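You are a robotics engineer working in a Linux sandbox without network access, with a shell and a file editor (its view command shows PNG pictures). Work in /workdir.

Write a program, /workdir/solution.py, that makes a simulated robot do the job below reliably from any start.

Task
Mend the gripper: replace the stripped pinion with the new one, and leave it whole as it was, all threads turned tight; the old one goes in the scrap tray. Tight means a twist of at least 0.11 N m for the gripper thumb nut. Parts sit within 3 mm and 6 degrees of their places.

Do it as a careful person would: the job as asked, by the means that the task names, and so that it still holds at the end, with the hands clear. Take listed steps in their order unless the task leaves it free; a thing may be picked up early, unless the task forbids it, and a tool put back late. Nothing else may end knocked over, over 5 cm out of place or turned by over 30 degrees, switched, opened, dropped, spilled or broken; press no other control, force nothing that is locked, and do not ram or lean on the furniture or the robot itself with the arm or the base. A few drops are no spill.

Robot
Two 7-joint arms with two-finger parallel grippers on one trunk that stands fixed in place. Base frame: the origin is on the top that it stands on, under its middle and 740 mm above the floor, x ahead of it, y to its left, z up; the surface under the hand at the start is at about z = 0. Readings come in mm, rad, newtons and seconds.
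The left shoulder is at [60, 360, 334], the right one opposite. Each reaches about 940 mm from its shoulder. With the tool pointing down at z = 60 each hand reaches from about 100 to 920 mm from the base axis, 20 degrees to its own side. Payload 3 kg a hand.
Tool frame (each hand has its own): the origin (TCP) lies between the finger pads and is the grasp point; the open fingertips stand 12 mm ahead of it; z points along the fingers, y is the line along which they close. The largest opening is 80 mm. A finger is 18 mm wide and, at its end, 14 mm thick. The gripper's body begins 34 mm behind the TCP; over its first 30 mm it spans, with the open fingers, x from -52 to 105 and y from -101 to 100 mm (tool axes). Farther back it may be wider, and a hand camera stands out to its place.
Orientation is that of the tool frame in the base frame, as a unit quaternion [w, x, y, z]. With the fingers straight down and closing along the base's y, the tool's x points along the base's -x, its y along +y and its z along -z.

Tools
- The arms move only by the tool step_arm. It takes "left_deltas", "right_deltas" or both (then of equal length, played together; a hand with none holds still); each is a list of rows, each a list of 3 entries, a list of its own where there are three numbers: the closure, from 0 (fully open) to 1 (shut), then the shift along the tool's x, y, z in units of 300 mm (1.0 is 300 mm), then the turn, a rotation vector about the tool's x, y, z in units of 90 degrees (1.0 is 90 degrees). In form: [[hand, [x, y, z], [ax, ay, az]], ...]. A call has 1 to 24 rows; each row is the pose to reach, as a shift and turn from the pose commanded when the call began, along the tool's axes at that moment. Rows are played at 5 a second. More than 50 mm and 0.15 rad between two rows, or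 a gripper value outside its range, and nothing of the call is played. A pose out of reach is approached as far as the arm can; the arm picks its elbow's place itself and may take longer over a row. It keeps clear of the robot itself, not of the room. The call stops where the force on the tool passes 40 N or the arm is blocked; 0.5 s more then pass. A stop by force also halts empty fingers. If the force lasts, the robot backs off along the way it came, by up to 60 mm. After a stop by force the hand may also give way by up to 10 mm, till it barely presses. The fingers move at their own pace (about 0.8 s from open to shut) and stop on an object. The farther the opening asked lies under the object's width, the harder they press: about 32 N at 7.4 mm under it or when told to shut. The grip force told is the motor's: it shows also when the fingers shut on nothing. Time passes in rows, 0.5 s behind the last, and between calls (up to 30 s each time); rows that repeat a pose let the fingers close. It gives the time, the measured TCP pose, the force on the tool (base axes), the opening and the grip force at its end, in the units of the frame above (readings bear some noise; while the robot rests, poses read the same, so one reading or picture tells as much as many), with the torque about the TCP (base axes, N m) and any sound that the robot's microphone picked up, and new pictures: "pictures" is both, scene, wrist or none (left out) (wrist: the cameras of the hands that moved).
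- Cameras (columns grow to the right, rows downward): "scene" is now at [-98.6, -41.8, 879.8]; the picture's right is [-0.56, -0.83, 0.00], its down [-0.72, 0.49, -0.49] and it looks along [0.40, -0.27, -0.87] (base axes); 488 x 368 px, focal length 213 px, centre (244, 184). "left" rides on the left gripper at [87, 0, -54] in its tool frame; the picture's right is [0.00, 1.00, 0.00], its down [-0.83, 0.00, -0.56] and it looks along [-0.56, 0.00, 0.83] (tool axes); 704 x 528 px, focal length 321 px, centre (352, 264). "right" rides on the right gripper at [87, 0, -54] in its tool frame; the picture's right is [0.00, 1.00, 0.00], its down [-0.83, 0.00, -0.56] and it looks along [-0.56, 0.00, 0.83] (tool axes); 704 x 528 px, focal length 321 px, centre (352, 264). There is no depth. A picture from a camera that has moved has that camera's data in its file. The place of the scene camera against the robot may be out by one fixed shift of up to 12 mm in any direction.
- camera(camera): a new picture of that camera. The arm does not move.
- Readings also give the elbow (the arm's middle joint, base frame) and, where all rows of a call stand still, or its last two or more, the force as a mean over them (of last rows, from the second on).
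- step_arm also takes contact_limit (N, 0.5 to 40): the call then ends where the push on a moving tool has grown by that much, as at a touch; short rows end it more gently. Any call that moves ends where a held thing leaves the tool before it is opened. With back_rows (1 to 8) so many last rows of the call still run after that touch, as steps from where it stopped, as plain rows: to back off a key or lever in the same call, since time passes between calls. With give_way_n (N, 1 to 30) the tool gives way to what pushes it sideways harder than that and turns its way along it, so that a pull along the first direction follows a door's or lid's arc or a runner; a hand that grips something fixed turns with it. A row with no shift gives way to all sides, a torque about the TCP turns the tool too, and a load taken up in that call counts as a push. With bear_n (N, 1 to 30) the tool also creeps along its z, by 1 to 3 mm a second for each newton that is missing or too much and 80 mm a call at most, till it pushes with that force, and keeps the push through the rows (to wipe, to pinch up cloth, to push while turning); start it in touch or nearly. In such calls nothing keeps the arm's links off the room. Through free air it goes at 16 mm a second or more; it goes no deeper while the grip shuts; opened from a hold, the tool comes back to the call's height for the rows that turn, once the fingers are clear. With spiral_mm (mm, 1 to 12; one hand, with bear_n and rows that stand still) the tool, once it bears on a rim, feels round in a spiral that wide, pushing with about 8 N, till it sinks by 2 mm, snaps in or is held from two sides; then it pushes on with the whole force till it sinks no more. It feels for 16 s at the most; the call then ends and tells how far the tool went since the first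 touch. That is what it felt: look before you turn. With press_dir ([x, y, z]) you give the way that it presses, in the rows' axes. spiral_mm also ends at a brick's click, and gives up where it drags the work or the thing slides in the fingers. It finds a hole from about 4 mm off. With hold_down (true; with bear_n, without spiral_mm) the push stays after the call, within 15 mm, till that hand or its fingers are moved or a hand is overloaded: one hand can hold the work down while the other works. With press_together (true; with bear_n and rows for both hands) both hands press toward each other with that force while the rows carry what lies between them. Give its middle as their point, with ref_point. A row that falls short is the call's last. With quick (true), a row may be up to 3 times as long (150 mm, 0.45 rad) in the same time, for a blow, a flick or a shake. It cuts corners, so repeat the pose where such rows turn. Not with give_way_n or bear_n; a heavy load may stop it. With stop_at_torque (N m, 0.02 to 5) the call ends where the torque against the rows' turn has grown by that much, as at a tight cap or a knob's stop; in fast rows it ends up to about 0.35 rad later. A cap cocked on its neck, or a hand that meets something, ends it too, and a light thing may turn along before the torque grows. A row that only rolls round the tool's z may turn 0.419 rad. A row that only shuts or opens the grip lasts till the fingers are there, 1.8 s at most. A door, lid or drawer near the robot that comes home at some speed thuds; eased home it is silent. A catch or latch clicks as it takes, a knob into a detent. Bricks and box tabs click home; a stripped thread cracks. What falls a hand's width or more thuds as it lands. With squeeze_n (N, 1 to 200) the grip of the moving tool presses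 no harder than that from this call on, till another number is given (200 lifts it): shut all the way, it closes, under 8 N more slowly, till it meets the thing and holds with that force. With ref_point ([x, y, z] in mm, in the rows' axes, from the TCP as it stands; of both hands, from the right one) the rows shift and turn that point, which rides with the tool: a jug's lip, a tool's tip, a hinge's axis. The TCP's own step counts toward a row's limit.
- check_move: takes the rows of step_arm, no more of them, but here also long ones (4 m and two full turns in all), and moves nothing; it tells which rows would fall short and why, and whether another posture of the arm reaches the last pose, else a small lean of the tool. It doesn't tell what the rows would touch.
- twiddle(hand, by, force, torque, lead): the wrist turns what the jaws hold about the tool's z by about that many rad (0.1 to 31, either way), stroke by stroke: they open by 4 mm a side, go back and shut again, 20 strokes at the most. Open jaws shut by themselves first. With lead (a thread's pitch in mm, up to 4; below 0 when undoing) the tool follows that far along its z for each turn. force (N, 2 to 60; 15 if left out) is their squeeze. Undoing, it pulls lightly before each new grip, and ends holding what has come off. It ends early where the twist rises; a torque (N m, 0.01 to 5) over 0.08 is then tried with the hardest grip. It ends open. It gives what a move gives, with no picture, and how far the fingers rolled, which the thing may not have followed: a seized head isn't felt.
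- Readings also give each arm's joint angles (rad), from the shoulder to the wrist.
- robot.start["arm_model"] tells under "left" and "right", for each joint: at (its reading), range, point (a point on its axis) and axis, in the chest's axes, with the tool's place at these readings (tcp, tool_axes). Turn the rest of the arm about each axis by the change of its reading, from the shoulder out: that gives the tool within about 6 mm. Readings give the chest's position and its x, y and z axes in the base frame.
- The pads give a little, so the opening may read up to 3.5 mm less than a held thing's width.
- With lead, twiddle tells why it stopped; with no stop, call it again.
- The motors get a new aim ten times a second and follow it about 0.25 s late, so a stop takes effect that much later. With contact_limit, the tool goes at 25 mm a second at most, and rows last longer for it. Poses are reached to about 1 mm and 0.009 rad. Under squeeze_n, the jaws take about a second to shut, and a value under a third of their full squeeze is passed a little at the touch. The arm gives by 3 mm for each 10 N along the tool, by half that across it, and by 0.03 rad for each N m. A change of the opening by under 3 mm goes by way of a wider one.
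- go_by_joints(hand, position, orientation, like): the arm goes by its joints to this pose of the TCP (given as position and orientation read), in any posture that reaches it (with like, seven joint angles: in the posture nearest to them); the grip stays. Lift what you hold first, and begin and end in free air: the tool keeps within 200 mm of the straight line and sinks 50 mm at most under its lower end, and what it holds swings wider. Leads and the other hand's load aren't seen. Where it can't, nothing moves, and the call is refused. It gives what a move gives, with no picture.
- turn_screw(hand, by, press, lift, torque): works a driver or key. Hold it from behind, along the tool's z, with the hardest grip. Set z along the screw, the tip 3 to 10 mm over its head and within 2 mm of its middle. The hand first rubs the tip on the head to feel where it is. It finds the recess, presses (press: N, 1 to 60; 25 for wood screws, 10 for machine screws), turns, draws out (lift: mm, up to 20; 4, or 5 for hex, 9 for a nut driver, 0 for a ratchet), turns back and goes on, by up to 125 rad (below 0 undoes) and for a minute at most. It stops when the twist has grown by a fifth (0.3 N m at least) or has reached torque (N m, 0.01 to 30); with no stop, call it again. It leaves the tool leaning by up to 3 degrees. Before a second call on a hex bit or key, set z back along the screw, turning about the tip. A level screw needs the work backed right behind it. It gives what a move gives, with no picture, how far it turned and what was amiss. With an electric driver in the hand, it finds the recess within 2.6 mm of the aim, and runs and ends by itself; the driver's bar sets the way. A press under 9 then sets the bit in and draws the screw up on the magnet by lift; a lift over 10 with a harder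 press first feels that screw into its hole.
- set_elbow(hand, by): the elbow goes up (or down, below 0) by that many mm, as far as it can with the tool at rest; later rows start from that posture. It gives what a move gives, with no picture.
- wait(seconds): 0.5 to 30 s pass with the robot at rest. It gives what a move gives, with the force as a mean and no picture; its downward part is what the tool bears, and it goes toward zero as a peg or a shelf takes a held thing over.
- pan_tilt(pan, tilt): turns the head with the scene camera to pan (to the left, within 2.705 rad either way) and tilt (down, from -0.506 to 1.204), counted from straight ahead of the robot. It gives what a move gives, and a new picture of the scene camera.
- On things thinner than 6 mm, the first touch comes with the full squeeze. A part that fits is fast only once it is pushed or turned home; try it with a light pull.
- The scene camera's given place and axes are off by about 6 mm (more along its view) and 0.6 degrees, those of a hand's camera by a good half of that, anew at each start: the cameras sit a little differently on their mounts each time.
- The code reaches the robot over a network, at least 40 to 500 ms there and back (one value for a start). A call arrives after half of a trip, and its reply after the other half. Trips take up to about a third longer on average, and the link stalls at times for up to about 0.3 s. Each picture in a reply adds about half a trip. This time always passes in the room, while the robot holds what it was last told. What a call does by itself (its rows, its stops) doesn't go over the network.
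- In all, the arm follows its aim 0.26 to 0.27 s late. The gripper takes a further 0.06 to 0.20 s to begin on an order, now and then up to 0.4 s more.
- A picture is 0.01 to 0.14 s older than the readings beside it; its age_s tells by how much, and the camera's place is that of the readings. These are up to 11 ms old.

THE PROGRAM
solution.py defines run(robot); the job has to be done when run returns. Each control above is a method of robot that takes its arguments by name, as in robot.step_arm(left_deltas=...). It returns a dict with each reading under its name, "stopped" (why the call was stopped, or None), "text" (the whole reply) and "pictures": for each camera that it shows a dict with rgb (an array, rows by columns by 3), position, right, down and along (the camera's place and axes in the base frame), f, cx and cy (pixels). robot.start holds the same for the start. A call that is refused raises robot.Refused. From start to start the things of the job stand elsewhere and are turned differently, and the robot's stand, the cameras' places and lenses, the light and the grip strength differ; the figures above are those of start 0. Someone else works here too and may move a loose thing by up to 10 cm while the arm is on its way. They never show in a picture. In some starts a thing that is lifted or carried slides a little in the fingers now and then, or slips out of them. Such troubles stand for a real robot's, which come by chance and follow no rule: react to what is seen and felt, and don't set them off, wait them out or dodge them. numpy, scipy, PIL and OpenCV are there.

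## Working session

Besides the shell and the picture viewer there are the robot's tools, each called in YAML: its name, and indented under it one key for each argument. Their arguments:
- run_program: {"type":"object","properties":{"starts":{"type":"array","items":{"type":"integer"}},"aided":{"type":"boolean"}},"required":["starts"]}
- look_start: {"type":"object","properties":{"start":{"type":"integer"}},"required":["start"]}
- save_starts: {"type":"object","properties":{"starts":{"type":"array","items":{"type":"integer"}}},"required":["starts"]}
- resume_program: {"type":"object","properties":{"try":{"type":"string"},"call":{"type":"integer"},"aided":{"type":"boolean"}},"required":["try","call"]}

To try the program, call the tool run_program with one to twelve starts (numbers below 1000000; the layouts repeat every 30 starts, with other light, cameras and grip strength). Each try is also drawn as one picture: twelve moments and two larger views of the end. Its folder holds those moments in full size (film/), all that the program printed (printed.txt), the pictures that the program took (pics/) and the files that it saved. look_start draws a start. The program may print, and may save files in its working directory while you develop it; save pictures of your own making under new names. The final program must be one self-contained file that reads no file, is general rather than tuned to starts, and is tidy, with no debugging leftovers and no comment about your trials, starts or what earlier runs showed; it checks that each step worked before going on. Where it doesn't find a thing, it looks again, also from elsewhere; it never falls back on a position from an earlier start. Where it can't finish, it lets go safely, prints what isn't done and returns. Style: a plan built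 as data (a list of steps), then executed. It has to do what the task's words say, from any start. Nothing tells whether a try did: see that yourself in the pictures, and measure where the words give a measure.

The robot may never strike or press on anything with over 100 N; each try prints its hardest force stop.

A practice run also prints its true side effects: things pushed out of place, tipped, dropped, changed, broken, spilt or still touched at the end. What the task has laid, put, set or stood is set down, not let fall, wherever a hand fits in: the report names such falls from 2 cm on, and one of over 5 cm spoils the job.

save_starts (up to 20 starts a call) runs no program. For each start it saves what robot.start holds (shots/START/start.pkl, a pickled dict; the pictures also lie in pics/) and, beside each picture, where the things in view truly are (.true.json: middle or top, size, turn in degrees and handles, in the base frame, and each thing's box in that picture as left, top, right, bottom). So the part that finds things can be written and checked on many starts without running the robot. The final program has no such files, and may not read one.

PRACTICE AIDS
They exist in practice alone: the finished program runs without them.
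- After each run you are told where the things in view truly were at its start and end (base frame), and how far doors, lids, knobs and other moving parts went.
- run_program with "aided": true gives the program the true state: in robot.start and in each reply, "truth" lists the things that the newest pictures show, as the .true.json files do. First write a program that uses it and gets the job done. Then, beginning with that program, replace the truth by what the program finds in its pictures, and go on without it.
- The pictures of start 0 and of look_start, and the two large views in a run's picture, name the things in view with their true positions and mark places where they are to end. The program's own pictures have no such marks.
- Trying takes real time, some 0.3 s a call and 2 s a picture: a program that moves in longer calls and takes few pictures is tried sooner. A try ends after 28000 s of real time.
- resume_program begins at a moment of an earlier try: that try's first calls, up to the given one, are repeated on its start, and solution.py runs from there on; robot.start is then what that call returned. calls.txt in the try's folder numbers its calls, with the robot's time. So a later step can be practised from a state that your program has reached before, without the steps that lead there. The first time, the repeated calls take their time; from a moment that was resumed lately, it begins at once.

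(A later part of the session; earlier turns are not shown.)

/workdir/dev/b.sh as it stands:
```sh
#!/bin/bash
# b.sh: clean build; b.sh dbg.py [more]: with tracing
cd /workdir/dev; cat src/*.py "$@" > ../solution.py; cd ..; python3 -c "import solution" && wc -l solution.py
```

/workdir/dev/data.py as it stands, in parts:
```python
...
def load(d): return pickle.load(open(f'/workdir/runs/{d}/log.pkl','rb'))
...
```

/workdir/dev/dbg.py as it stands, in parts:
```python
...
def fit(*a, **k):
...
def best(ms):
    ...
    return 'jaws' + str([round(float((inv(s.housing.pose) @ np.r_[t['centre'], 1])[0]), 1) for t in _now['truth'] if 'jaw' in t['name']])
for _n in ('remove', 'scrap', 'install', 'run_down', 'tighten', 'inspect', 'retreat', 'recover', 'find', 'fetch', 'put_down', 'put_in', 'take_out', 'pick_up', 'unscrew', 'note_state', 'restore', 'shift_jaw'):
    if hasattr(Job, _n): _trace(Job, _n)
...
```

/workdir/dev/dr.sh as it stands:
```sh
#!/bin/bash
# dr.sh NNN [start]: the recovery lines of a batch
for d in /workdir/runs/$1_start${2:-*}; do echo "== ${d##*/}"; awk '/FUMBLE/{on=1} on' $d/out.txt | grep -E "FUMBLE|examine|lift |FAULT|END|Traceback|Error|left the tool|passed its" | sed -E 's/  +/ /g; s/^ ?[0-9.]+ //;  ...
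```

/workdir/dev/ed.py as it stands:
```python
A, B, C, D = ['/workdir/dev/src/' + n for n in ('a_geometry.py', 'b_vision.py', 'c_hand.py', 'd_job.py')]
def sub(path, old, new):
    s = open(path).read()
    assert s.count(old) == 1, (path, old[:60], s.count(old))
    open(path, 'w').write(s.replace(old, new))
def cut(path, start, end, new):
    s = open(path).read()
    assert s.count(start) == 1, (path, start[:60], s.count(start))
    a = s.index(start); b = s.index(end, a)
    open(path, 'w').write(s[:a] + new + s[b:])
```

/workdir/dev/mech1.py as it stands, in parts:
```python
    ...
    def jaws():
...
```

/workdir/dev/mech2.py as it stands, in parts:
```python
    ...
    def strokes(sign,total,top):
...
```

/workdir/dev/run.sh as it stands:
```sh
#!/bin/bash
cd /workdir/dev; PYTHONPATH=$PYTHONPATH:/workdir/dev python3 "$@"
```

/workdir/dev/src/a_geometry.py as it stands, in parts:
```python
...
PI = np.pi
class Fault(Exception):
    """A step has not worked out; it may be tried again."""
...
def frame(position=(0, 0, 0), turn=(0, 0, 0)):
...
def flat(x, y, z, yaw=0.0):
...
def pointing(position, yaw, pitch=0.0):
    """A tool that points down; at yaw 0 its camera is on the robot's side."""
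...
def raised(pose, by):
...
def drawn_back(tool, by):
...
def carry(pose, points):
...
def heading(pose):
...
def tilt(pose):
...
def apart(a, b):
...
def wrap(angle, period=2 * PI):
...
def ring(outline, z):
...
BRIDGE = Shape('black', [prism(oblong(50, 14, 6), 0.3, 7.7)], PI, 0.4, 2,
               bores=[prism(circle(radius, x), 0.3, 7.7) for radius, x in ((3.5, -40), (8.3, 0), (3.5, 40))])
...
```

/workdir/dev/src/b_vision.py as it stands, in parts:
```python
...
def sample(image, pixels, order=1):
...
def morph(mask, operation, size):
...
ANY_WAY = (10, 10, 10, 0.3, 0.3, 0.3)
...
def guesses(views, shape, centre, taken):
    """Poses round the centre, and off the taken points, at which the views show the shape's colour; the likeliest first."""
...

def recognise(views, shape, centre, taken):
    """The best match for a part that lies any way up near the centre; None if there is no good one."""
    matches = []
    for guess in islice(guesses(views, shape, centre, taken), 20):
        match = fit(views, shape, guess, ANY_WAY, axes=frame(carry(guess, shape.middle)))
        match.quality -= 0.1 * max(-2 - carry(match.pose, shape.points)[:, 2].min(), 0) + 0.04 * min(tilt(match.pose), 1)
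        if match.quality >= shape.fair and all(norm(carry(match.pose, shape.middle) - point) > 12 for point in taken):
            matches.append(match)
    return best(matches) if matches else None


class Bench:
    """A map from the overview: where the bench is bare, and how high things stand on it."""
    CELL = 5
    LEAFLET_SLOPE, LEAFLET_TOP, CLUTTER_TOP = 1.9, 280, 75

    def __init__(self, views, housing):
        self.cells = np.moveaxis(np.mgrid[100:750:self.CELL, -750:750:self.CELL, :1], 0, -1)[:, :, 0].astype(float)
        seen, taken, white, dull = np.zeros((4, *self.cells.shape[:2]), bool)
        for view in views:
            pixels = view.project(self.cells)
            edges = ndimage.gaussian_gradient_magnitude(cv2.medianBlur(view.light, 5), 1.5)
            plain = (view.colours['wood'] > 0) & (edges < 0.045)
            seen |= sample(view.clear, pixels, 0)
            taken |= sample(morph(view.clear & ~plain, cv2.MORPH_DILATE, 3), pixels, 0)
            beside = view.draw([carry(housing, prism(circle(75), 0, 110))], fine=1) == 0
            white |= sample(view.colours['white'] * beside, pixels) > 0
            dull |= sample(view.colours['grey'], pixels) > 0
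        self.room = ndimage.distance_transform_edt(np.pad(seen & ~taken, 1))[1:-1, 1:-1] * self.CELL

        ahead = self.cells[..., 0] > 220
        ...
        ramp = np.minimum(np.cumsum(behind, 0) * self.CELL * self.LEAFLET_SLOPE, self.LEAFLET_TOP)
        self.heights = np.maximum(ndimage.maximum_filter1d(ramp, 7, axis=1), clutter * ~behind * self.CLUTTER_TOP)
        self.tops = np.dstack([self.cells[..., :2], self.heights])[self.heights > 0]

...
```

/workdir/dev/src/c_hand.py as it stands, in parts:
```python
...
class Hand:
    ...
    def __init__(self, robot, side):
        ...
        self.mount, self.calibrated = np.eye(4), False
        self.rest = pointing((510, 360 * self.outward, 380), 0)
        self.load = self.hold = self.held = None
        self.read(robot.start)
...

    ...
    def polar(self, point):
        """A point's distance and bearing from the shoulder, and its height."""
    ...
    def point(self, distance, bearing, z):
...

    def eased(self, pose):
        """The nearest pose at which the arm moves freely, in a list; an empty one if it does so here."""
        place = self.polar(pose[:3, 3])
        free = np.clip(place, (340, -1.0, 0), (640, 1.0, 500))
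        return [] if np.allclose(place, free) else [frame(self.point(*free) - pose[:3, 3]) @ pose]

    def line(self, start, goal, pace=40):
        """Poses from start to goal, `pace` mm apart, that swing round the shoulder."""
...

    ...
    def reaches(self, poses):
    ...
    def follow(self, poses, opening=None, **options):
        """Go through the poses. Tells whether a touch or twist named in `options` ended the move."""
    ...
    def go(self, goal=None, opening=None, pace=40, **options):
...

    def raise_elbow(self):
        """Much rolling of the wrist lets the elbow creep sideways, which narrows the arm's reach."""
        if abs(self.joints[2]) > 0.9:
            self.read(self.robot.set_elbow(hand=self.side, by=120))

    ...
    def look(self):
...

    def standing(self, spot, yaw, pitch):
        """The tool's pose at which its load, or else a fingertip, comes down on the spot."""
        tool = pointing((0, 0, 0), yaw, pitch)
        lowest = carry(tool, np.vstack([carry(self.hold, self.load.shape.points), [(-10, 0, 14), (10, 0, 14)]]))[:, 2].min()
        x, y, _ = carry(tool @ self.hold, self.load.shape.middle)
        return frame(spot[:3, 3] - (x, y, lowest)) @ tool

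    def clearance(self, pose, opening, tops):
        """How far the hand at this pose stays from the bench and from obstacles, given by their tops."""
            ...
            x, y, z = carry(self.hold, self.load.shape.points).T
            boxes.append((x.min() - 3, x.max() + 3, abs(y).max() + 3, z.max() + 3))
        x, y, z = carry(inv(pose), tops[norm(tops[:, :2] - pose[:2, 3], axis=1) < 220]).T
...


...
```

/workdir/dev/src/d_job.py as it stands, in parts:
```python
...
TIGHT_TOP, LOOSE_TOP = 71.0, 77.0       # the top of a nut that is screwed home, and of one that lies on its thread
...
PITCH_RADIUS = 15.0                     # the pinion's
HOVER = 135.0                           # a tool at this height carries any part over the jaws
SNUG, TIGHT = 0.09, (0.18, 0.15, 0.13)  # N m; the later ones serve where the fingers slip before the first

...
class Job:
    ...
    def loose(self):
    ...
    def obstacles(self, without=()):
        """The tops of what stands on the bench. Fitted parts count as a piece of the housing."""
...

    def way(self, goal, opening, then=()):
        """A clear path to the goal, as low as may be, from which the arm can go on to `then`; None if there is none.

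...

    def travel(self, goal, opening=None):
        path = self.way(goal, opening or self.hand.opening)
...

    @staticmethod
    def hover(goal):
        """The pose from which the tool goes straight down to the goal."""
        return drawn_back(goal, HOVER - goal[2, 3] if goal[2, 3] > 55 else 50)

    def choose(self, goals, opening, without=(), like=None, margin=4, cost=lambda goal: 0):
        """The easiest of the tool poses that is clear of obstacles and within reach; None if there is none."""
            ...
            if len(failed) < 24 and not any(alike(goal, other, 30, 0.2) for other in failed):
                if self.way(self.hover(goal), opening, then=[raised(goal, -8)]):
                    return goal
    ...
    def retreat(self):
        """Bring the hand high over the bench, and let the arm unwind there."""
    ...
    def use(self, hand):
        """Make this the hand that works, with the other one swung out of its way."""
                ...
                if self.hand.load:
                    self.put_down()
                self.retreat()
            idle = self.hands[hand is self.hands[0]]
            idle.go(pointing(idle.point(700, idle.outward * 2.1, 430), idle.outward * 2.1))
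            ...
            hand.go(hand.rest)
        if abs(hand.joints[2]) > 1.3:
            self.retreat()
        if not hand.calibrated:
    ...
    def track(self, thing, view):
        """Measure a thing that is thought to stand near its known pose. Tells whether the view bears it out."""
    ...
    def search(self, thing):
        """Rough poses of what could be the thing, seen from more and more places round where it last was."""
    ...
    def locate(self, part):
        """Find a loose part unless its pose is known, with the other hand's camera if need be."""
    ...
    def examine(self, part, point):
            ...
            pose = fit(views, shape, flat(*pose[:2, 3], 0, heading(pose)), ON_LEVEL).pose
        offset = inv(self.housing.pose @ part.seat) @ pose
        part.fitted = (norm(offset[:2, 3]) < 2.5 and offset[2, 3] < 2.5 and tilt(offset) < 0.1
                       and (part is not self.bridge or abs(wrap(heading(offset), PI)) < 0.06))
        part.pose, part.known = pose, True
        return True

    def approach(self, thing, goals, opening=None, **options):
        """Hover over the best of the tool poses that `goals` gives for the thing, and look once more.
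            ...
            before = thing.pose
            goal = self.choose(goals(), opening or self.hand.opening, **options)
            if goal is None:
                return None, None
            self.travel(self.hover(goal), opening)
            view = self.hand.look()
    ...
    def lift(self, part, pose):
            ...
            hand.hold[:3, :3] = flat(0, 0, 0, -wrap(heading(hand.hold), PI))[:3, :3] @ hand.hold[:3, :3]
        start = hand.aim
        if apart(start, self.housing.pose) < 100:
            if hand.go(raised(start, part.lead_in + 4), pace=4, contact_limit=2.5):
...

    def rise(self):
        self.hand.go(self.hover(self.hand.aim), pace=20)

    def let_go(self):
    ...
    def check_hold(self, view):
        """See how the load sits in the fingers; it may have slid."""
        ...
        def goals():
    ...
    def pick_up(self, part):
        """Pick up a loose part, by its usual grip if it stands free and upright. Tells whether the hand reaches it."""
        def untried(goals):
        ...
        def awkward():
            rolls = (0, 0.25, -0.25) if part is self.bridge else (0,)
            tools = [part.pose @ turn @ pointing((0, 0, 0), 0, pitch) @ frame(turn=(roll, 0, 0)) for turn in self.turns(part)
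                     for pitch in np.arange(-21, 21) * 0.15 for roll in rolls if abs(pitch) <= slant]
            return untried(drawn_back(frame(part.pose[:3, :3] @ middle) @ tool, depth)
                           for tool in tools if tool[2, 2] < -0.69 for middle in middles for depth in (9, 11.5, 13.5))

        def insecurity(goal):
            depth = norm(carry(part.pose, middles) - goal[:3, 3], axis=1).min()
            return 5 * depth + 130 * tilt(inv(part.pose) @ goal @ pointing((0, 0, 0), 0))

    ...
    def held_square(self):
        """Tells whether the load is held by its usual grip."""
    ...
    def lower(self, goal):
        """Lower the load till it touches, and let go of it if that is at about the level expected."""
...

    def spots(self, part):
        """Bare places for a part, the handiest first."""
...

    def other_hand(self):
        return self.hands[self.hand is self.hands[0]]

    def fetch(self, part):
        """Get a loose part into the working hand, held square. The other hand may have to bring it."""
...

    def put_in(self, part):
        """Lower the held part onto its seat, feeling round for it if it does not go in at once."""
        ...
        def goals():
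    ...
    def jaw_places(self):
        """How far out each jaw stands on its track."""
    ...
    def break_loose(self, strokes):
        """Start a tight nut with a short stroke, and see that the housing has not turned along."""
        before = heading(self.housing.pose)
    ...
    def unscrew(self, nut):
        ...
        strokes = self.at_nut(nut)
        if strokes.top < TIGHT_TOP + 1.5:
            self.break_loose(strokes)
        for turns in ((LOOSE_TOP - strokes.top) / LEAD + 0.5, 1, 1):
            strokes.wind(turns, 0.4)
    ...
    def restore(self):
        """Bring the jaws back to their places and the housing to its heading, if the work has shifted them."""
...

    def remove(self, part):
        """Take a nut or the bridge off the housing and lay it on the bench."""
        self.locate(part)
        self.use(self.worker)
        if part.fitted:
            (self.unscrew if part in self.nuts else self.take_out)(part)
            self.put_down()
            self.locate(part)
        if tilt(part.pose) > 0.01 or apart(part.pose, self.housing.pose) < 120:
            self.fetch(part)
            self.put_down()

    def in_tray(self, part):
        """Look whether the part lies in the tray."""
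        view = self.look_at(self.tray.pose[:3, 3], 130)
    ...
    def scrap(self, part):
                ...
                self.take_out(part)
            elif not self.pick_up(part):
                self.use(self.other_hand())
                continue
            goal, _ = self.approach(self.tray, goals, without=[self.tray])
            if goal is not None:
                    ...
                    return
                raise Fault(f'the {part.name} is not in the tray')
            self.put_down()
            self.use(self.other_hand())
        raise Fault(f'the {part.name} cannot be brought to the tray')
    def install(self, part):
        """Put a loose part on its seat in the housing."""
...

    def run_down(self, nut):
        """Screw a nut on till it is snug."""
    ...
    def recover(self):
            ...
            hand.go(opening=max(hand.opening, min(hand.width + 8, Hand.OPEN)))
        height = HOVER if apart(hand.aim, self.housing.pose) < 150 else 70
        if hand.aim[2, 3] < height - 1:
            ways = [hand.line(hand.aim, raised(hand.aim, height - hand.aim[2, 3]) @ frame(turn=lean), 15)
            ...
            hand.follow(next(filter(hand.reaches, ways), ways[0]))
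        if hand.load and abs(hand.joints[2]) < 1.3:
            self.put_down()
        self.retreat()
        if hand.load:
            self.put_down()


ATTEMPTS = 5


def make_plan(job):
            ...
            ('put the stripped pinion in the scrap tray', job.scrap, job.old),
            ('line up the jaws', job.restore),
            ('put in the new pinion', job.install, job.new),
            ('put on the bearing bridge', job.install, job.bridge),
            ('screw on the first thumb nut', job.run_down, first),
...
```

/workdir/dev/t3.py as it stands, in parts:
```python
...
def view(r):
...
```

```bash
cd /workdir/dev; grep -n "no way\|STEP\|FAULT" ../runs/030_start6/out.txt | head -30 | cut -c1-160; n=$(grep -n "no way" ../runs/030_start6/out.txt | head -1 | cut -d: -f1); sed -n "$((n-45)),$((n+3))p" ../runs/030_start6/out.txt | sed 's/   */ /g' | cut -c1-190
```

```text
3:  12.6 c10    STEP note how the gripper stands None
10:  45.9 c33    STEP take off the first thumb nut [0.438, 0.026, 0.663]
27: 218.7 c157   STEP take off the second thumb nut [0.414, 0.375, 0.279]
44: 391.1 c282   STEP regain bearing bridge 0 [0.548, 0.476, 0.258]
48: 410.9 c301   STEP fumble bearing bridge 0 [0.641, 0.047, 0.401]
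54: 419.8 c311   STEP regain bearing bridge 1 [0.002, -0.328, -0.002]
114: 543.0 c438   STEP fumble bearing bridge 1 [1.798, 0.267, -0.801]
119: 543.0 c442   FAULT fumble bearing bridge 1 the hand cannot reach into the housing
134: 554.0 c460   FAULT free the hand the arm finds no way up
144: 556.9 c470   FAULT free the hand the arm finds no way up
154: 558.8 c478   FAULT free the hand the arm finds no way up
155: 558.8 c478   STEP fumble bearing bridge 1 [1.869, 0.267, -0.892]
156: 558.8 c478   STEP regain bearing bridge 2 [1.869, 0.267, -0.892]
161: 573.2 c492   STEP fumble bearing bridge 2 [1.869, 0.284, -0.906]
166: 573.2 c496   FAULT fumble bearing bridge 2 the hand cannot reach into the housing
182: 588.2 c515   FAULT free the hand the arm finds no way up
204: 592.5 c537   FAULT free the hand the arm finds no way up
221: 595.2 c552   FAULT free the hand the arm finds no way up
222: 595.2 c552   STEP fumble bearing bridge 2 [2.758, 0.295, -1.955]
223: 595.2 c552   STEP regain bearing bridge 3 [2.758, 0.295, -1.955]
239: 595.2 c566   FAULT regain bearing bridge 3 the arm finds no way up
256: 599.2 c581   FAULT free the hand the arm finds no way up
273: 601.7 c596   FAULT free the hand the arm finds no way up
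290: 604.2 c611   FAULT free the hand the arm finds no way up
291: 604.2 c611   STEP regain bearing bridge 3 [2.756, 0.295, -1.955]
307: 604.2 c625   FAULT regain bearing bridge 3 the arm finds no way up
324: 608.0 c640   FAULT free the hand the arm finds no way up
341: 610.4 c655   FAULT free the hand the arm finds no way up
358: 612.8 c670   FAULT free the hand the arm finds no way up
359: 612.8 c670   STEP regain bearing bridge 3 [2.756, 0.295, -1.955]
 487.2 c382 lift bearing bridge (175.6 -135.0 0.0 y45.2 t0) -> None w27.5 hold[38.1 0. 5.2] inhand17 lean19
 487.2 c382 put_down 
 488.0 c383 check_hold . -> None q0.37 #29 hold[38.8 -0. 5.1] err[1.1 0.3 0.1] y1 T0
 489.6 c387 elbow [-0.504, 0.25, 1.232] [-0.506, 0.25, 1.234] 
 494.7 c389 ! {'contact_limit': 2.5} row 6 (right hand): the force on the tool changed b [198.6, -112.8, 16.5] yaw 0.78 F [1.5, -0.5, 1.4] w 27.5
 497.5 c391 let_go -> None 
 498.3 c392 track bearing bridge . -> True q0.84 #30 (173.3 -138.7 0.0 y44.4 t0) err[ 1.3 -0.7 -0.1] y0 T0 
 498.3 c392 pick_up bearing bridge
 498.3 c393 x t: row 1, 2 (row 1: the arm would meet the robot's body; short by 1.0 mm and 0.105 rad; another posture of the arm reaches t
 498.3 c394 x t: row 2, 3, 6 (row 2: the arm would meet the robot's body; short by 33.0 mm and 0.122 rad; another posture of the arm reach
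 498.3 c395 x t: row 1, 2, 3 (row 1: the arm would meet the robot's body; short by 5.0 mm and 0.122 rad; another posture of the arm reache
 498.3 c396 x t: row 1, 2, 3, 4, 5 (row 1: the arm would meet the robot's body; short by 9.0 mm and 0.087 rad; another posture of the arm 
 498.3 c397 x t: row 1, 2, 3, 4, 5, 6, 7, 8, 9, 10, 11, 12 (row 1: the arm would meet the robot's body; short by 33.0 mm and 0.0 rad; anot
 498.3 c398 x t: row 5, 6, 7, 8, 9, 10, 11, 12, 13, 14 (row 5: the arm would meet the robot's body; short by 0.0 mm and 0.087 rad; another
 498.3 c399 x t: row 1, 2, 3, 4, 5, 6 (row 1: the arm would meet the robot's body; short by 1.0 mm and 0.087 rad; another posture of the a
 506.6 c403 track bearing bridge . -> True q0.81 #31 (172.6 -138.8 0.0 y44.4 t0) err[ 0.6 -0.8 -0.1] y0 T0 
 517.3 c413 lift bearing bridge (172.6 -138.8 0.0 y44.4 t0) -> None w27.3 hold[39. 0. 9.8] inhand9 lean9
 517.3 c413 put_down 
 518.2 c414 check_hold . -> None q0.52 #32 hold[39. -0. 9.1] err[ 0.6 -0.3 0.9] y0 T0
 524.7 c419 ! {'contact_limit': 2.5} row 6 (right hand): the force on the tool changed b [136.8, -134.7, 15.5] yaw -3.14 F [0.9, 0.1, 0.6] w 27.3
 527.1 c421 let_go -> None 
 528.0 c422 track bearing bridge . -> True q0.48 #33 (174.8 -134.4 0.0 y1.1 t0) err[ 0.8 -0.4 -0.2] y0 T0 
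 528.0 c422 pick_up bearing bridge
 530.2 c426 track bearing bridge . -> True q0.53 #34 (174.5 -134.6 0.0 y1.3 t0) err[ 0.5 -0.6 -0.2] y0 T0 
 543.0 c438 lift bearing bridge (174.5 -134.6 0.0 y1.3 t0) -> None w26.8 hold[27.4 0. 15.8] inhand0 lean0
 543.0 c438 STEP fumble bearing bridge 1 [1.798, 0.267, -0.801]
 543.0 c439 x t: row 8, 9, 10, 11, 12, 13, 14 (row 8: joint 6, 7 at its end (1 is at the shoulder); short by 18.0 mm and 0.279 rad; anothe
 543.0 c440 x t: row 8, 9, 10, 11, 12, 13, 14, 15 (row 8: joint 6, 7 at its end (1 is at the shoulder); short by 10.0 mm and 0.14 rad; ano
 543.0 c441 x t: row 8, 9, 10, 11 (row 8: joint 5, 6 at its end (1 is at the shoulder); short by 13.0 mm and 0.017 rad; another posture of
 543.0 c442 x t: row 8, 9, 10, 11, 12, 13, 14 (row 8: joint 5, 6 at its end (1 is at the shoulder); short by 18.0 mm and 0.017 rad; anothe
 543.0 c442 FAULT fumble bearing bridge 1 the hand cannot reach into the housing
 543.0 c442 recover 
 544.5 c444 put_down 
 545.3 c445 check_hold . -> None q0.56 #35 hold[27.7 0. 15.6] err[ 0.7 -0.3 0.2] y-0 T0
 550.7 c450 ! {'contact_limit': 2.5} row 5 (right hand): the force on the tool changed b [147.5, -134.7, 15.8] yaw 3.14 F [-0.4, 0.6, -0.2] w 26.8
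 553.1 c452 let_go -> None 
 554.0 c453 track bearing bridge . -> True q0.52 #36 (175.4 -135.0 0.0 y0.7 t0) err[ 0.4 -0. -0.1] y1 T0 
 554.0 c453 retreat 
 554.0 c454 x t: row 7, 8, 9, 10, 11, 12, 13, 14, 15, 16, 17, 18, 19, 20, 21, 22, 23 (row 7: joint 5, 6 at its end (1 is at the shoulder);
 554.0 c455 x t: row 3, 4, 5, 6, 7, 8 (row 3: joint 1, 6 at its end (1 is at the shoulder); short by 20.0 mm and 0.0 rad; another posture 
 554.0 c456 x t: row 3, 4, 5, 6, 7, 8, 9, 10, 11 (row 3: joint 5, 6 at its end (1 is at the shoulder); short by 11.0 mm and 0.017 rad; ano
 554.0 c457 x t: row 3, 4, 5, 6 (row 3: joint 1, 6 at its end (1 is at the shoulder); short by 21.0 mm and 0.0 rad; another posture of the
 554.0 c458 x t: row 4, 5, 6, 7, 8, 9, 10 (row 4: joint 5, 6 at its end (1 is at the shoulder); short by 35.0 mm and 0.0 rad; another post
 554.0 c459 x t: row 3, 4 (row 3: joint 1, 6 at its end (1 is at the shoulder); short by 29.0 mm and 0.0 rad; another posture of the arm r
 554.0 c460 x t: row 3, 4, 5, 6, 7, 8 (row 3: joint 5, 6 at its end (1 is at the shoulder); short by 5.0 mm and 0.017 rad; another posture
 554.0 c460 FAULT free the hand the arm finds no way up
 554.0 c460 recover 
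 556.9 c463 retreat 
 556.9 c464 x t: row 7, 8, 9, 10, 11, 12, 13, 14, 15, 16, 17, 18, 19, 20, 21, 22, 23 (row 7: joint 5, 6 at its end (1 is at the shoulder);
```

```bash
cd /workdir/dev; W=150 ./dr.sh 030 8 | head -50; python3 - <<'E'
import pickle
d=pickle.load(open('/workdir/shots/0/start.pkl','rb'))
for j in d['arm_model']['right']['joints'] if isinstance(d['arm_model']['right'],dict) and 'joints' in d['arm_model']['right'] else [d['arm_model']['right']]: print(j)
E
```

```text
== 030_start8
c146 FUMBLE nut over [ 1.8 39.3 116.5]
c169 ex -> True q0.64 #20 (232.1 -51.5 16.4 y-7.6 t177) err[-0.1 0.2 0.4] y0 T180 rel[78. 94. 8.] 
c169 ex -> True q0.64 #20 (232.1 -51.5 16.4 y-7.6 t177) err[-0.1 0.2 0.4] y0 T180 rel[78. 94. 8.] 
c177 lift w22.6 hold[4. 0. 4.1] inhand155 lean23
c183 FAULT regain nut 1 a pose was out of reach
c201 FAULT free the hand stopped in row 6 (left hand): the arm was blocked (arm near the robot's body); the commanded pose is now the measured one
c209 FAULT free the hand stopped in row 2 (left hand): the arm was blocked (arm near the robot's body); the commanded pose is now the measured one
c213 FAULT free the hand stopped in row 2 (left hand): the arm was blocked (arm near the robot's body); the commanded pose is now the measured one
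c217 FAULT regain nut 1 stopped in row 1 (left hand): the arm was blocked (arm near the robot's body); the commanded pose is now the measured one
c238 ex -> True q0.96 #30 (179.3 -3.5 16.7 y-87.6 t179) err[ 0.2 -0.5 0.7] y0 T180 rel[132. 142. 8.] 
c253 lift w22.7 hold[5.7 0. 4.7] inhand146 lean33
c258 FAULT regain nut 1 a pose was out of reach
c289 ex -> True q0.95 #36 (247.1 -2.2 16.3 y90.0 t178) err[ 0.2 -0.5 0.4] y0 T180 rel[126. 74. 8.] 
c304 lift w22.7 hold[4.6 0. 3.7] inhand154 lean26
c310 FAULT regain nut 1 a pose was out of reach
c333 ex -> True q0.95 #42 (214.8 40.8 16.7 y-179.7 t179) err[-0.1 -0.3 0.8] y0 T180 rel[172. 102. 8.] 
c355 ex -> True q0.56 #49 (249.2 -43.3 16.6 y-179.5 t179) err[ 0.1 -0.3 0.6] y0 T180 rel[85. 76. 8.] 
c355 ex -> True q0.56 #49 (249.2 -43.3 16.6 y-179.5 t179) err[ 0.1 -0.3 0.6] y0 T180 rel[85. 76. 8.] 
c373 lift w22.7 hold[6.3 0. 4.6] inhand146 lean33
c391 ex -> True q0.93 #54 (406.6 2.3 16.4 y84.8 t178) err[-0.2 0.3 0.4] y0 T180 rel[115. -85. 8.] 
c405 lift w23.3 hold[-3.2 0. 1.7] inhand163 lean18
c427 ex -> True q0.93 #59 (446.6 29.8 16.5 y172.8 t178) err[0.5 0. 0.6] y0 T180 rel[ 139. -127. 8.] 
c442 lift w22.5 hold[-4.5 0. 3.7] inhand155 lean23
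c464 ex -> True q0.90 #64 (423.3 56.2 12.3 y-47.6 t90) err[-0.4 0.3 0.4] y0 T90 rel[ 161. -112. 12.] 
c477 lift w22.5 hold[10.9 0. 11.1] inhand77 lean13
c494 ex -> True q1.00 #69 (395.5 24.9 0.0 y-8.5 t0) err[ 0.5 -0.1 -0. ] y0 T0 rel[139. -75. 8.] 
c512 lift w22.8 hold[-0. 0. 15.9] inhand0 lean0
c518 FUMBLE nut aside [ 9.1 22.3 118.7]
c532 ex -> True q0.69 #74 (310.0 -114.3 54.4 y3.1 t1) err[ 0.2 -0.2 -0.6] y0 T0 rel[ 9. 23. 63.] 
c551 lift w22.9 hold[ 0.1 0. 19.7] inhand0 lean1
c574 lift w22.9 hold[-0.1 0. 16.6] inhand0 lean0
c579 FUMBLE nut aside [ 20.5 37.1 119. ]
c596 ex -> False q0.56 #83 (294.7 -104.1 0.0 y-0.0 t0) err[-78.3 12.9 -55. ] y0 T0 rel[ 0. -40. 63.] 
c611 ex -> False q0.25 #88 (294.7 -104.1 0.0 y-0.0 t0) err[-78.3 12.9 -55. ] y0 T0 rel[ 0. -40. 63.] 
c630 ex -> True q0.93 #93 (199.8 -4.3 17.0 y-88.0 t179) err[-0.1 -0.2 1. ] y0 T180 rel[129. 122. 8.] 
c639 lift w22.3 hold[5.9 0. 4.8] inhand146 lean35
c665 ex -> True q0.88 #98 (191.5 50.8 12.9 y-23.4 t91) err[-0.2 -0.4 0.7] y0 T90 rel[181. 118. 12.] 
c681 lift w22.9 hold[ 9.7 0. 12.1] inhand69 lean24
c701 ex -> True q1.00 #103 (196.1 47.2 0.0 y-7.7 t0) err[ 0.1 0.2 -0. ] y0 T0 rel[180. 121. 8.] 
c716 lift w23.3 hold[ 0.1 0. 15.7] inhand0 lean0
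c721 FUMBLE nut low [ 0.9 38.1 82.4]
c737 ex -> True q0.67 #108 (305.5 -119.7 67.0 y25.7 t90) err[-0.3 -0.3 -0. ] y0 T90 rel[ 7. 20. 67.] 
c754 lift w22.8 hold[-10.3 0. 9.7] inhand86 lean7
c775 ex -> True q0.99 #113 (427.4 53.4 0.0 y12.9 t0) err[ 0.4 -0.6 -0. ] y0 T0 rel[ 165. -110. 8.] 
c788 lift w23.1 hold[ 0.2 0. 15.9] inhand0 lean0
c797 END drift (-2.7 -0.2 0.0 y-3.5 t0)
{'at': [-0.47665, -0.56688, 0.03595, 2.73842, 0.02339, 0.96988, -0.45955], 'range': [[-2.86234, 2.86234], [-1.72788, 1.72788], [-2.86234, 2.86234], [0.10472, 3.03687], [-2.86234, 2.86234], [-0.57596, 3.12414], [-3.64774, 2.07694]], 'point': [[60.0, -360.0, 0.0], [60.0, -360.0, 0.0], [-90.8, -282.1, 266.6], [-27.6, -311.4, 310.9], [298.9, -470.8, 161.8], [298.9, -470.8, 161.8], [377.8, -509.9, 54.8]], 'axis': [[0.0, 0.0, 1.0], [0.4588, 0.8885, 0.0], [-0.4772, 0.2464, 0.8435], [0.4315, 0.9019, -0.0193], [0.7393, -0.3658, -0.5654], [0.4435, 0.8963, 0.0], [0.0, 0.0, -1.0]], 'slides': [False, False, False, False, False, False, False], 'tcp': [377.8, -509.9, -45.2], 'tool_axes': [[-1.0, 0.0, 0.0], [0.0, 1.0, 0.0], [0.0, 0.0, -1.0]]}
```

```bash
cd /workdir/runs; python3 - <<'E'
import glob,re,numpy as np
for f in sorted(glob.glob('0[12]*_start*/out.txt')):
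    last=None
    for l in open(f):
        m=re.search(r'lift ([a-z ]+?) \(.*hold\[([^\]]*)\]',l)
        if m: last=(m.group(1),np.array(m.group(2).split(),float)); continue
        m=re.search(r'check_hold.*q([0-9.]+).*hold\[([^\]]*)\] (.*)',l)
        if m and last:
            h=np.array(m.group(2).split(),float)
            t=re.search(r'T(\d+)',m.group(3))
            if np.abs(h-last[1]).max()>1.8 or (t and int(t.group(1))>2): print(f.split('/')[0],last[0],last[1],h,m.group(1),m.group(3))
            last=(last[0],h)
E
grep -h -B3 "slipped" 0[12]*_start*/out.txt | grep -E "slipped|left the tool|  ! " | sed 's/   */ /g' | cut -c1-190 | head -30
```

```text
014_start16 second thumb nut [ 0.  0. 18.] [ 0.4 -0.2 20.5] 0.92 err[ 0.4  0.6 -1.1] y0 T0
014_start16 new pinion [12.2  0.  23.9] [11.8 -0.9 25. ] 0.65 err[-0.1 -0.7 -1.3] y0 T20
017_start16 new pinion [11.   0.  23.7] [11.   0.  23.7] 0.32 err[-0.8  0.1  0.3] y-1 T20
017_start29 second thumb nut [ 0.  0. 18.] [ 0.1  0.  20.1] 0.47 err[-0.2  0.  -0.8] y0 T0
022_start33 first thumb nut [ 0.  0. 18.] [-0.   0.  15.4] 0.41 err[ 0.8 -0.6  1.8] y0 T0
022_start41 new pinion [12.2  0.  24. ] [11.5 -0.  25.3] 0.58 err[ 0.1 -1.  -1.4] y-1 T23
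022_start44 bearing bridge [27.2  0.  15.8] [25.4  0.  16.3] 0.71 err[ 0.5  0.6 -0.1] y-0 T0
022_start57 stripped pinion [-0.9  0.  26.6] [-0.6  0.  26. ] 0.38 err[ 0.1  0.1 -0.1] y1 T11
022_start58 new pinion [-6.5  0.  25.6] [-6.9  0.  25.5] 0.69 err[ 0.3  0.  -0.3] y-0 T19
027_start33 new pinion [ 0.   0.  27.6] [ 0.1  0.  27.6] 0.53 err[-0.  -0.5 -0.3] y-1 T12
027_start33 new pinion [-0.1  0.  26.8] [-0.2  0.  26.8] 0.96 err[ 0.5 -0.3 -0.1] y1 T12
029_start75 first thumb nut [ 0.  0. 18.] [-0.3 -0.  19.8] 0.84 err[-0.3 -0.2 -0.4] y0 T0
029_start77 bearing bridge [25.9  0.  15.6] [24.4  0.  18.8] 0.38 err[ 2.4 -0.1 -2.9] y0 T0
029_start79 second thumb nut [ 0.1  0.  15.5] [ 0.1  0.  13.1] 0.48 err[ 0.7 -0.4  2.3] y0 T0
029_start82 bearing bridge [27.1  0.  15.8] [25.1 -0.  17.4] 0.41 err[ 1.3  0.9 -1.4] y-1 T0
029_start82 new pinion [ 6.5  0.  25.8] [ 6.4  0.  25.6] 0.57 err[-0.2 -0.5  0.1] y-1 T23
 661.0 c408 ! {} row 23 (right hand): the held thing left the tool; [378.7, -409.7, 79.3] yaw 2.46 F [0.6, 0.9, 0.6] w 7.4
 661.0 c408 FAULT put the stripped pinion in the scrap tray the stripped pinion slipped out of the fingers
 862.3 c526 FAULT put on the bearing bridge the bearing bridge slipped out of the fingers
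 385.2 c275 ! {} row 10 (right hand): the held thing left the tool; [183.5, 122.0, 133.9] yaw 1.76 F [-0.7, -0.3, 0.2] w 19.1
 385.2 c275 FAULT take off the bearing bridge the bearing bridge slipped out of the fingers
 352.3 c270 FAULT take off the second thumb nut the second thumb nut slipped out of the fingers
 386.8 c301 FAULT take off the bearing bridge the bearing bridge slipped out of the fingers
 402.4 c301 ! {} row 4 (right hand): the held thing left the tool; t [341.8, 47.9, 135.4] yaw 0.48 F [0.8, -0.1, -1.1] w 18.8
 402.4 c301 FAULT take off the bearing bridge the bearing bridge slipped out of the fingers
 418.8 c314 ! {'contact_limit': 4} row 7 (left hand): the held thing left the tool; th [216.6, 46.0, 43.5] yaw 0.00 F [0.1, 0.7, 0.2] w 18.3
 418.8 c314 FAULT take off the bearing bridge the bearing bridge slipped out of the fingers
 259.6 c231 ! {'contact_limit': 4} row 9 (left hand): the held thing left the tool; th [279.8, -74.9, 28.8] yaw -1.96 F [-0.5, 0.1, 1.0] w 14.8
 259.6 c231 FAULT take off the first thumb nut the first thumb nut slipped out of the fingers
```

```bash
cd /workdir/dev; cp -r src src_030; cat > e33.py <<'E'
from ed import *
# ---- bench: wall
sub(B, """        seen, taken, white, dull = np.zeros((4, *self.cells.shape[:2]), bool)""",
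       """        seen, wood, taken, white, dull = np.zeros((5, *self.cells.shape[:2]), bool)""")
sub(B, """            seen |= sample(view.clear, pixels, 0)
""", """            seen |= sample(view.clear, pixels, 0)
            wood |= sample(morph(plain, cv2.MORPH_OPEN, 5), pixels, 0)
""")
cut(B, """        self.tops = np.dstack([self.cells[..., :2], self.heights])""", "\n\n    @staticmethod\n    def holds", """        far_edge = self.cells[wood.sum(1) > 20][-1, ::2, :2]
        wall = [ring(far_edge - (10, 0), z) for z in (100, 250, 400, 550)]
        self.tops = np.vstack([np.dstack([self.cells[..., :2], heights])[heights > 0], *wall])""")
sub(B, "        self.heights = np.maximum(", "        heights = np.maximum(")
sub(B, "where the bench is bare, and how high things stand on it.", "where the bench is bare, and the tops of what stands on it and of the wall behind it.")

# ---- recognise: upside down too
cut(B, "def recognise(", "class Bench", '''def recognise(views, shape, centre, taken):
    """The best match for a part that lies any way up near the centre; None if there is no good one."""
    def settle(guess):
        match = fit(views, shape, guess, ANY_WAY, axes=frame(carry(guess, shape.middle)))
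        lowest = carry(match.pose, shape.points)[:, 2].min()
        match.quality -= 0.1 * max(-1.5 - lowest, 0) + 0.04 * min(tilt(match.pose), 1) + 0.03 * (lowest > 3)
        return match

    matches = sorted(map(settle, islice(guesses(views, shape, centre, taken), 20)), key=lambda match: -match.quality)
    over = frame(2 * shape.points.mean(0), (PI, 0, 0))
    matches += [settle(match.pose @ over) for match in matches[:6] if shape is not BRIDGE]
    matches = [match for match in matches if match.quality >= shape.fair
               and all(norm(carry(match.pose, shape.middle) - point) > 12 for point in taken)]
    return best(matches) if matches else None


''')

# ---- hand
sub(C, "pointing((510, 360 * self.outward, 380), 0)", "pointing((460, 360 * self.outward, 380), 0)")
cut(C, "    def eased(self, pose):", "    def line(", '''    def eased(self, pose):
        """Poses near this one at which the arm moves freely; none if it does so here."""
        place = self.polar(pose[:3, 3])
        frees = [np.clip(place, (340, -widest, 0), (640, widest, 500)) for widest in (1.0, 0.5)]
        return [] if np.allclose(place, frees[0]) else [frame(self.point(*free) - pose[:3, 3]) @ pose for free in frees]

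''')
sub(C, """    def standing(self, spot, yaw, pitch):""", '''    def lowest(self, tool):
        """How high the load's lowest point is with the tool at this pose."""
        return carry(tool @ self.hold, self.load.shape.points)[:, 2].min()

    def standing(self, spot, yaw, pitch):''')
sub(C, """        lowest = carry(tool, np.vstack([carry(self.hold, self.load.shape.points), [(-10, 0, 14), (10, 0, 14)]]))[:, 2].min()
""", """        lowest = min(self.lowest(tool), *carry(tool, [(-10, 0, 14), (10, 0, 14)])[:, 2])
""")
sub(C, "abs(y).max() + 3, z.max() + 3))", "abs(y).max() + 3, z.max()))")
sub(C, """    def raise_elbow(self):
        \"\"\"Much rolling of the wrist lets the elbow creep sideways, which narrows the arm's reach.\"\"\"
        if abs(self.joints[2]) > 0.9:
""", """    def swivel(self):
        \"\"\"Much rolling of the wrist lets the elbow creep sideways, which narrows the arm's reach.\"\"\"
        return abs(self.joints[2])

    def raise_elbow(self):
        if self.swivel() > 0.9:
""")

# ---- job
sub(D, "HOVER = 135.0                           # a tool at this height carries any part over the jaws\n",
       "HOVER = 135.0                           # the empty hand looks at the housing from this height\n"
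       "OVER_STUDS, OVER_BENCH = 79.0, 33.0     # a load is carried no higher than it needs to be\n")
cut(D, "    def way(self, goal", "    def travel(", '''    def outlets(self, pose):
        """The ways to set out from a pose: where to go first, and the lowest pose from which to travel on.

        A load leaves the housing along the lane between the jaws. A cramped arm moves out into the open.
        """
        hand, housing = self.hand, self.housing.pose
        outlets = [(other, other) for other in (pose, *hand.eased(pose))]
        if hand.load:
            x, y, _ = carry(inv(housing) @ pose @ hand.hold, hand.load.shape.middle)
            for end in np.array([-1, 1]) * (62 + max(hand.load.shape.radius, 30)) if abs(x) < 30 and abs(y) < 70 else ():
                gate = frame((end - y) * housing[:3, 1]) @ pose
                outlets.append((gate, raised(gate, OVER_BENCH - hand.lowest(gate))))
        return outlets

    def way(self, goal, opening, then=()):
        """A clear path to the goal, low and short, from which the arm can go on to `then`; None if there is none."""
        hand, tops = self.hand, self.obstacles()
        pace, opening = (28, hand.held) if hand.load else (40, max(opening, hand.opening))

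        def leg(a, b):
            return [] if np.allclose(a, b) else hand.line(a, b, pace) + [b]

        def clear(poses):
            return all(hand.clearance(pose, opening, tops) >= (5 if hand.load else 8) for pose in poses)

        def peril(path):
            \"\"\"A load should be neither long on its way nor high up.\"\"\"
            return sum(max(hand.lowest(pose), 20) ** 2 if hand.load else 1 for pose in path)

        paths = []
        for (first, out), (last, back) in product(self.outlets(hand.aim), self.outlets(goal)):
            if clear(leg(hand.aim, first) + leg(last, goal)):
                for height in (0, 60, 70, 80, 95, 115, HOVER, 180, 240, 320, 400):
                    start, end = (raised(pose, max(0, height - pose[2, 3])) for pose in (out, back))
                    if clear([start, *hand.line(start, end, pace / 2)]):
                        stops = [hand.aim, first, start, end, last, goal]
                        paths.append(sum(map(leg, stops, stops[1:]), [])[:-1] or [goal])
                        break
        return next((path for path in sorted(paths, key=peril)[:5] if hand.reaches([*path, *then])), None)

''')
cut(D, "    @staticmethod\n    def hover(goal):", "    def choose(", '''    def hover(self, goal):
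        """The pose from which the tool goes straight down to the goal."""
        hand = self.hand
        if not hand.load:
            return drawn_back(goal, HOVER - goal[2, 3] if goal[2, 3] > 55 else 50)
        level = OVER_STUDS if hand.lowest(goal) > 25 and apart(goal @ hand.hold, self.housing.pose) < 90 else OVER_BENCH
        return raised(goal, max(level - hand.lowest(goal), 0))

''')
sub(D, "then=[raised(goal, -8)]):", "then=[raised(goal, -13 if hand.load else -8)]):")
sub(D, "                    self.put_down()\n                self.retreat()\n            idle", "                    self.put_down(hand)\n                self.retreat()\n            idle")
sub(D, "        if abs(hand.joints[2]) > 1.3:\n            self.retreat()", "        if hand.swivel() > 1.3 and not hand.load:\n            self.retreat()")
cut(D, "        offset = inv(self.housing.pose @ part.seat) @ pose\n", "        part.pose, part.known = pose, True", '''        part.fitted = self.seated(part, pose, -1.5 if part in self.nuts else 2.5)
''')
sub(D, "    def approach(self, thing,", '''    def seated(self, part, pose, slack):
        """Tells whether the pose is on the part's seat, and no more than `slack` above it."""
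        offset = inv(self.housing.pose @ part.seat) @ pose
        return (norm(offset[:2, 3]) < 2.5 and offset[2, 3] < slack and tilt(offset) < 0.1
                and (part is not self.bridge or abs(wrap(heading(offset), PI)) < 0.06))

    def approach(self, thing,''')
sub(D, """            goal = self.choose(goals(), opening or self.hand.opening, **options)
            if goal is None:
                return None, None
""", """            goal = self.choose(goals(), opening or self.hand.held, **options)
            if goal is None and self.hand.swivel() > 0.7 and not self.hand.load:
                self.retreat()
                goal = self.choose(goals(), opening, **options)
            if goal is None:
                return None, None
""")
cut(D, "        start = hand.aim\n        if apart(start, self.housing.pose) < 100:", "    def rise(self)", '''        start, housing = hand.aim, self.housing.pose
        if apart(start, housing) < 100:
            x, _, z = carry(inv(housing) @ pose, part.shape.middle)
            from_under_jaw = frame(-4 * np.sign(x) * (10 < abs(x) < 42 and z > 35) * housing[:3, 0])
            steps = [raised(from_under_jaw @ start, height) for height in (8, part.lead_in + 4)]
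            if hand.follow(hand.line(start, steps[0], 4) + hand.line(*steps, 4), contact_limit=2.5):
                hand.go(start, pace=3, contact_limit=5)
                self.let_go()
                part.fitted = self.seated(part, pose, 3)
                raise Fault(f'the {part.name} does not come out')
        if part.fitted:
            part.fitted, part.socket = False, start
        self.rise()

''')
sub(D, "self.hand.go(self.hover(self.hand.aim), pace=20)", "self.hand.go(self.hover(self.hand.aim), pace=15)")
sub(D, """            return untried(drawn_back(frame(part.pose[:3, :3] @ middle) @ tool, depth)
                           for tool in tools if tool[2, 2] < -0.69 for middle in middles for depth in (9, 11.5, 13.5))
""", """            return untried(frame(part.pose[:3, :3] @ middle) @ tool @ frame((aside, 0, -depth)) for tool in tools
                           if tool[2, 2] < -0.69 for middle in middles for aside, depth in offsets)
""")
sub(D, """            rolls = (0, 0.25, -0.25) if part is self.bridge else (0,)
""", """            rolls = (0, 0.25, -0.25) if part is self.bridge else (0,)
            offsets = [(0, 9), (0, 11.5), (0, 13.5)] + [(5, 10), (-5, 10)] * (part is not self.bridge)
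""")
sub(D, "return 5 * depth + 130 * tilt(", "return 5 * depth + 190 * tilt(")
cut(D, "    def spots(self, part):", "    def other_hand(", '''    def spots(self, part, receiver):
        """Bare places for a part, the handiest first."""
        cells, room = self.bench.cells[::3, ::3].reshape(-1, 3), self.bench.room[::3, ::3].ravel()
        need = max(part.shape.radius + 12, 42)

        def distance(point):
            return norm(cells[:, :2] - point[:2], axis=1)

        free = (room >= need) & (cells[:, 0] > 140)
        for pose, radius in [(self.housing.pose, 100), (self.tray.pose, 80), *((pose, 10) for pose in self.bad_spots),
                             *((other.pose, other.shape.radius + 15) for other in self.loose())]:
            free &= distance(pose[:, 3]) >= radius + need
        cost = distance(self.housing.pose[:, 3]) + 0.5 * distance(self.hand.aim[:, 3]) + 2 * np.maximum(80 - room, 0)
        for hand in self.hands:
            strain = np.maximum(abs(distance(hand.shoulder) - 530) - 190, 0)
            cost += strain * (12 if hand in (self.hand, receiver) else 1)
        for _ in range(12):
            if free.any():
                spot = cells[np.where(free, cost, np.inf).argmin()]
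                free &= distance(spot) > 35
                yield flat(*spot)

    def put_down(self, receiver=None):
        """Stand the load on a bare place of the bench, as nearly upright as the hand can lean."""
        hand, part = self.hand, self.hand.load
        upright = np.arctan2(hand.hold[0, 2], -hand.hold[2, 2])
        pitches = dict.fromkeys(np.clip(upright, -0.45 * share, 0.75 * share) for share in (1, 0.7, 0))
        for pitch, spot in product(pitches, self.spots(part, receiver or self.worker)):
            goal = self.choose([hand.standing(spot, yaw, pitch) for yaw in np.arange(16) * PI / 8], hand.held + 12, margin=15)
            if goal is not None:
                self.travel(self.hover(goal))
                self.check_hold(hand.look())
                self.bad_spots.append(spot)
                self.lower(hand.standing(spot, heading(goal), pitch))
                self.bad_spots.pop()
                part.known = False
                if tilt(part.pose) < 0.06:
                    part.pose = flat(*part.pose[:2, 3], 0, heading(part.pose))
                    part.known = self.track(part, hand.look())
                return
        raise Fault(f'there is no room for the {part.name}')

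''')
sub(D, """        if strokes.top < TIGHT_TOP + 1.5:
            self.break_loose(strokes)
""", """        self.break_loose(strokes)
""")
sub(D, '"""Start a tight nut with a short stroke,', '"""Start a nut with a short stroke,')
cut(D, "    def remove(self, part):", "    def in_tray(", '''    def remove(self, part):
        """Get a part off the housing and onto the bench."""
        self.locate(part)
        if part.fitted:
            self.use(self.worker)
            (self.unscrew if part in self.nuts else self.take_out)(part)
            self.put_down()
            self.locate(part)
        if apart(part.pose, self.housing.pose) < 105:
            self.seize(part)
            self.put_down()
            self.locate(part)

''')
cut(D, "    def fetch(self, part):", "    def put_in(", '''    def seize(self, part):
        """Pick up a loose part with the hand that is at work, or else with the other one."""
        if not self.pick_up(part):
            self.use(self.other_hand())
            if not self.pick_up(part):
                raise Fault(f'the {part.name} cannot be picked up')

    def fetch(self, part):
        """Get a loose part into the working hand, held square. The other hand may have to bring it."""
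        for _ in range(6):
            self.seize(part)
            if self.held_square() and tilt(part.pose) < 0.01 and self.hand is self.worker:
                return
            self.put_down()
            self.use(self.worker)
        raise Fault(f'the {part.name} cannot be stood upright')

''')
sub(D, """            elif not self.pick_up(part):
                self.use(self.other_hand())
                continue
            goal, _ = self.approach(self.tray""", """            else:
                self.seize(part)
            goal, _ = self.approach(self.tray""")
sub(D, """                raise Fault(f'the {part.name} is not in the tray')
            self.put_down()
""", """                raise Fault(f'the {part.name} is not in the tray')
""")
sub(D, "    def run_down(self, nut):", '''    def mesh(self, pinion):
        """Line up the jaws and put the pinion between their racks."""
        self.remove(pinion)
        self.restore()
        self.install(pinion)
        if np.ptp(self.jaw_homes - self.jaw_places()) > 4.5:
            raise Fault('the jaws are a tooth out')

    def run_down(self, nut):''')
sub(D, """            ('line up the jaws', job.restore),
            ('put in the new pinion', job.install, job.new),
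""", """            ('put in the new pinion', job.mesh, job.new),
""")
sub(D, "        height = HOVER if apart(hand.aim, self.housing.pose) < 150 else 70\n",
       "        height = self.hover(hand.aim)[2, 3] if hand.load else HOVER if apart(hand.aim, self.housing.pose) < 150 else 70\n")
sub(D, """        if hand.load and abs(hand.joints[2]) < 1.3:
            self.put_down()
        self.retreat()
        if hand.load:
            self.put_down()
""", """        if hand.load:
            if hand.swivel() > 1.3:
                self.retreat()
            self.put_down()
        self.retreat()
""")
E
./run.sh e33.py && sed -i "s/'fetch', 'put_down'/'fetch', 'mesh', 'put_down'/" dbg.py && ./b.sh dbg.py && grep -n "heights" src/*.py dbg.py
```

```text
1715 solution.py
src/b_vision.py:273:        heights = np.maximum(ndimage.maximum_filter1d(ramp, 7, axis=1), clutter * ~behind * self.CLUTTER_TOP)
src/b_vision.py:276:        self.tops = np.vstack([np.dstack([self.cells[..., :2], heights])[heights > 0], *wall])
src/d_job.py:793:            heights = [self.check_seat(nut, view) for nut in unsure]
src/d_job.py:794:            unsure = [nut for nut, height in zip(unsure, heights) if height is None or LOOSE_TOP + height > TIGHT_TOP + 1.5]
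```

```bash
cd /workdir/dev; cat > e34.py <<'E'
from ed import *
sub(D, "        if apart(part.pose, self.housing.pose) < 105:\n", "        if part is self.hand.load or apart(part.pose, self.housing.pose) < 105:\n")
E
./run.sh e34.py && ./b.sh dbg.py; cat sm.py
```

```text
1715 solution.py
import sys,re,glob
for d in sorted(glob.glob('/workdir/runs/%s_start*'%sys.argv[1]),key=lambda d:int(d.split('start')[1])):
    L=open(d+'/out.txt').read().split('\n'); out=[]; last=None; step=''
    for l in L:
        if 'survey' not in l and 'worker' in l: out.append(l.split('worker ')[1][0].upper())
        if 'STEP' in l: step=''.join(w[0] for w in l.split('STEP ')[1].split('[')[0].replace('the ','').split())
        m=re.search(r'track gripper housing . -> True q\S+ #\d+ \((\S+) (\S+) \S+ y(\S+)',l)
        if m:
            y=float(m[3])
            if last is not None and abs(y-last)>2.5: out.append('%+.0f'%((y-last+90)%180-90))
            last=y
        if 'span' in l: a,b=map(float,re.search(r'span (\S+)\.\.(\S+)',l).groups()); out.append('[%s %.1f]'%(step,b-a) if b-a<3.1 else '[%s]'%step)
        if 'jaw_places' in l: out.append('J'+re.sub(r'\s+',' ',l.split('->')[1].strip()))
        if 'shift_jaw' in l: out.append('shift')
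        if 'bear_n' in l: out.append('rub:'+step+'@%s'%re.search(r'\[\S+ \S+ (\S+)\]',l)[1])
        if 'give_in' in l: out.append('halt')
        if '   elbow' in l: out.append('e')
        if '   joints' in l: out.append('JOINTS')
        if 'left the tool' in l or 'slipped' in l: out.append('DROP')
        if 'FAULT' in l: out.append('F!')
        if 'END' in l: out.append(l.split()[0]+'s '+l.split('drift')[1])
    print(d.split('_')[1],' '.join(out))
```

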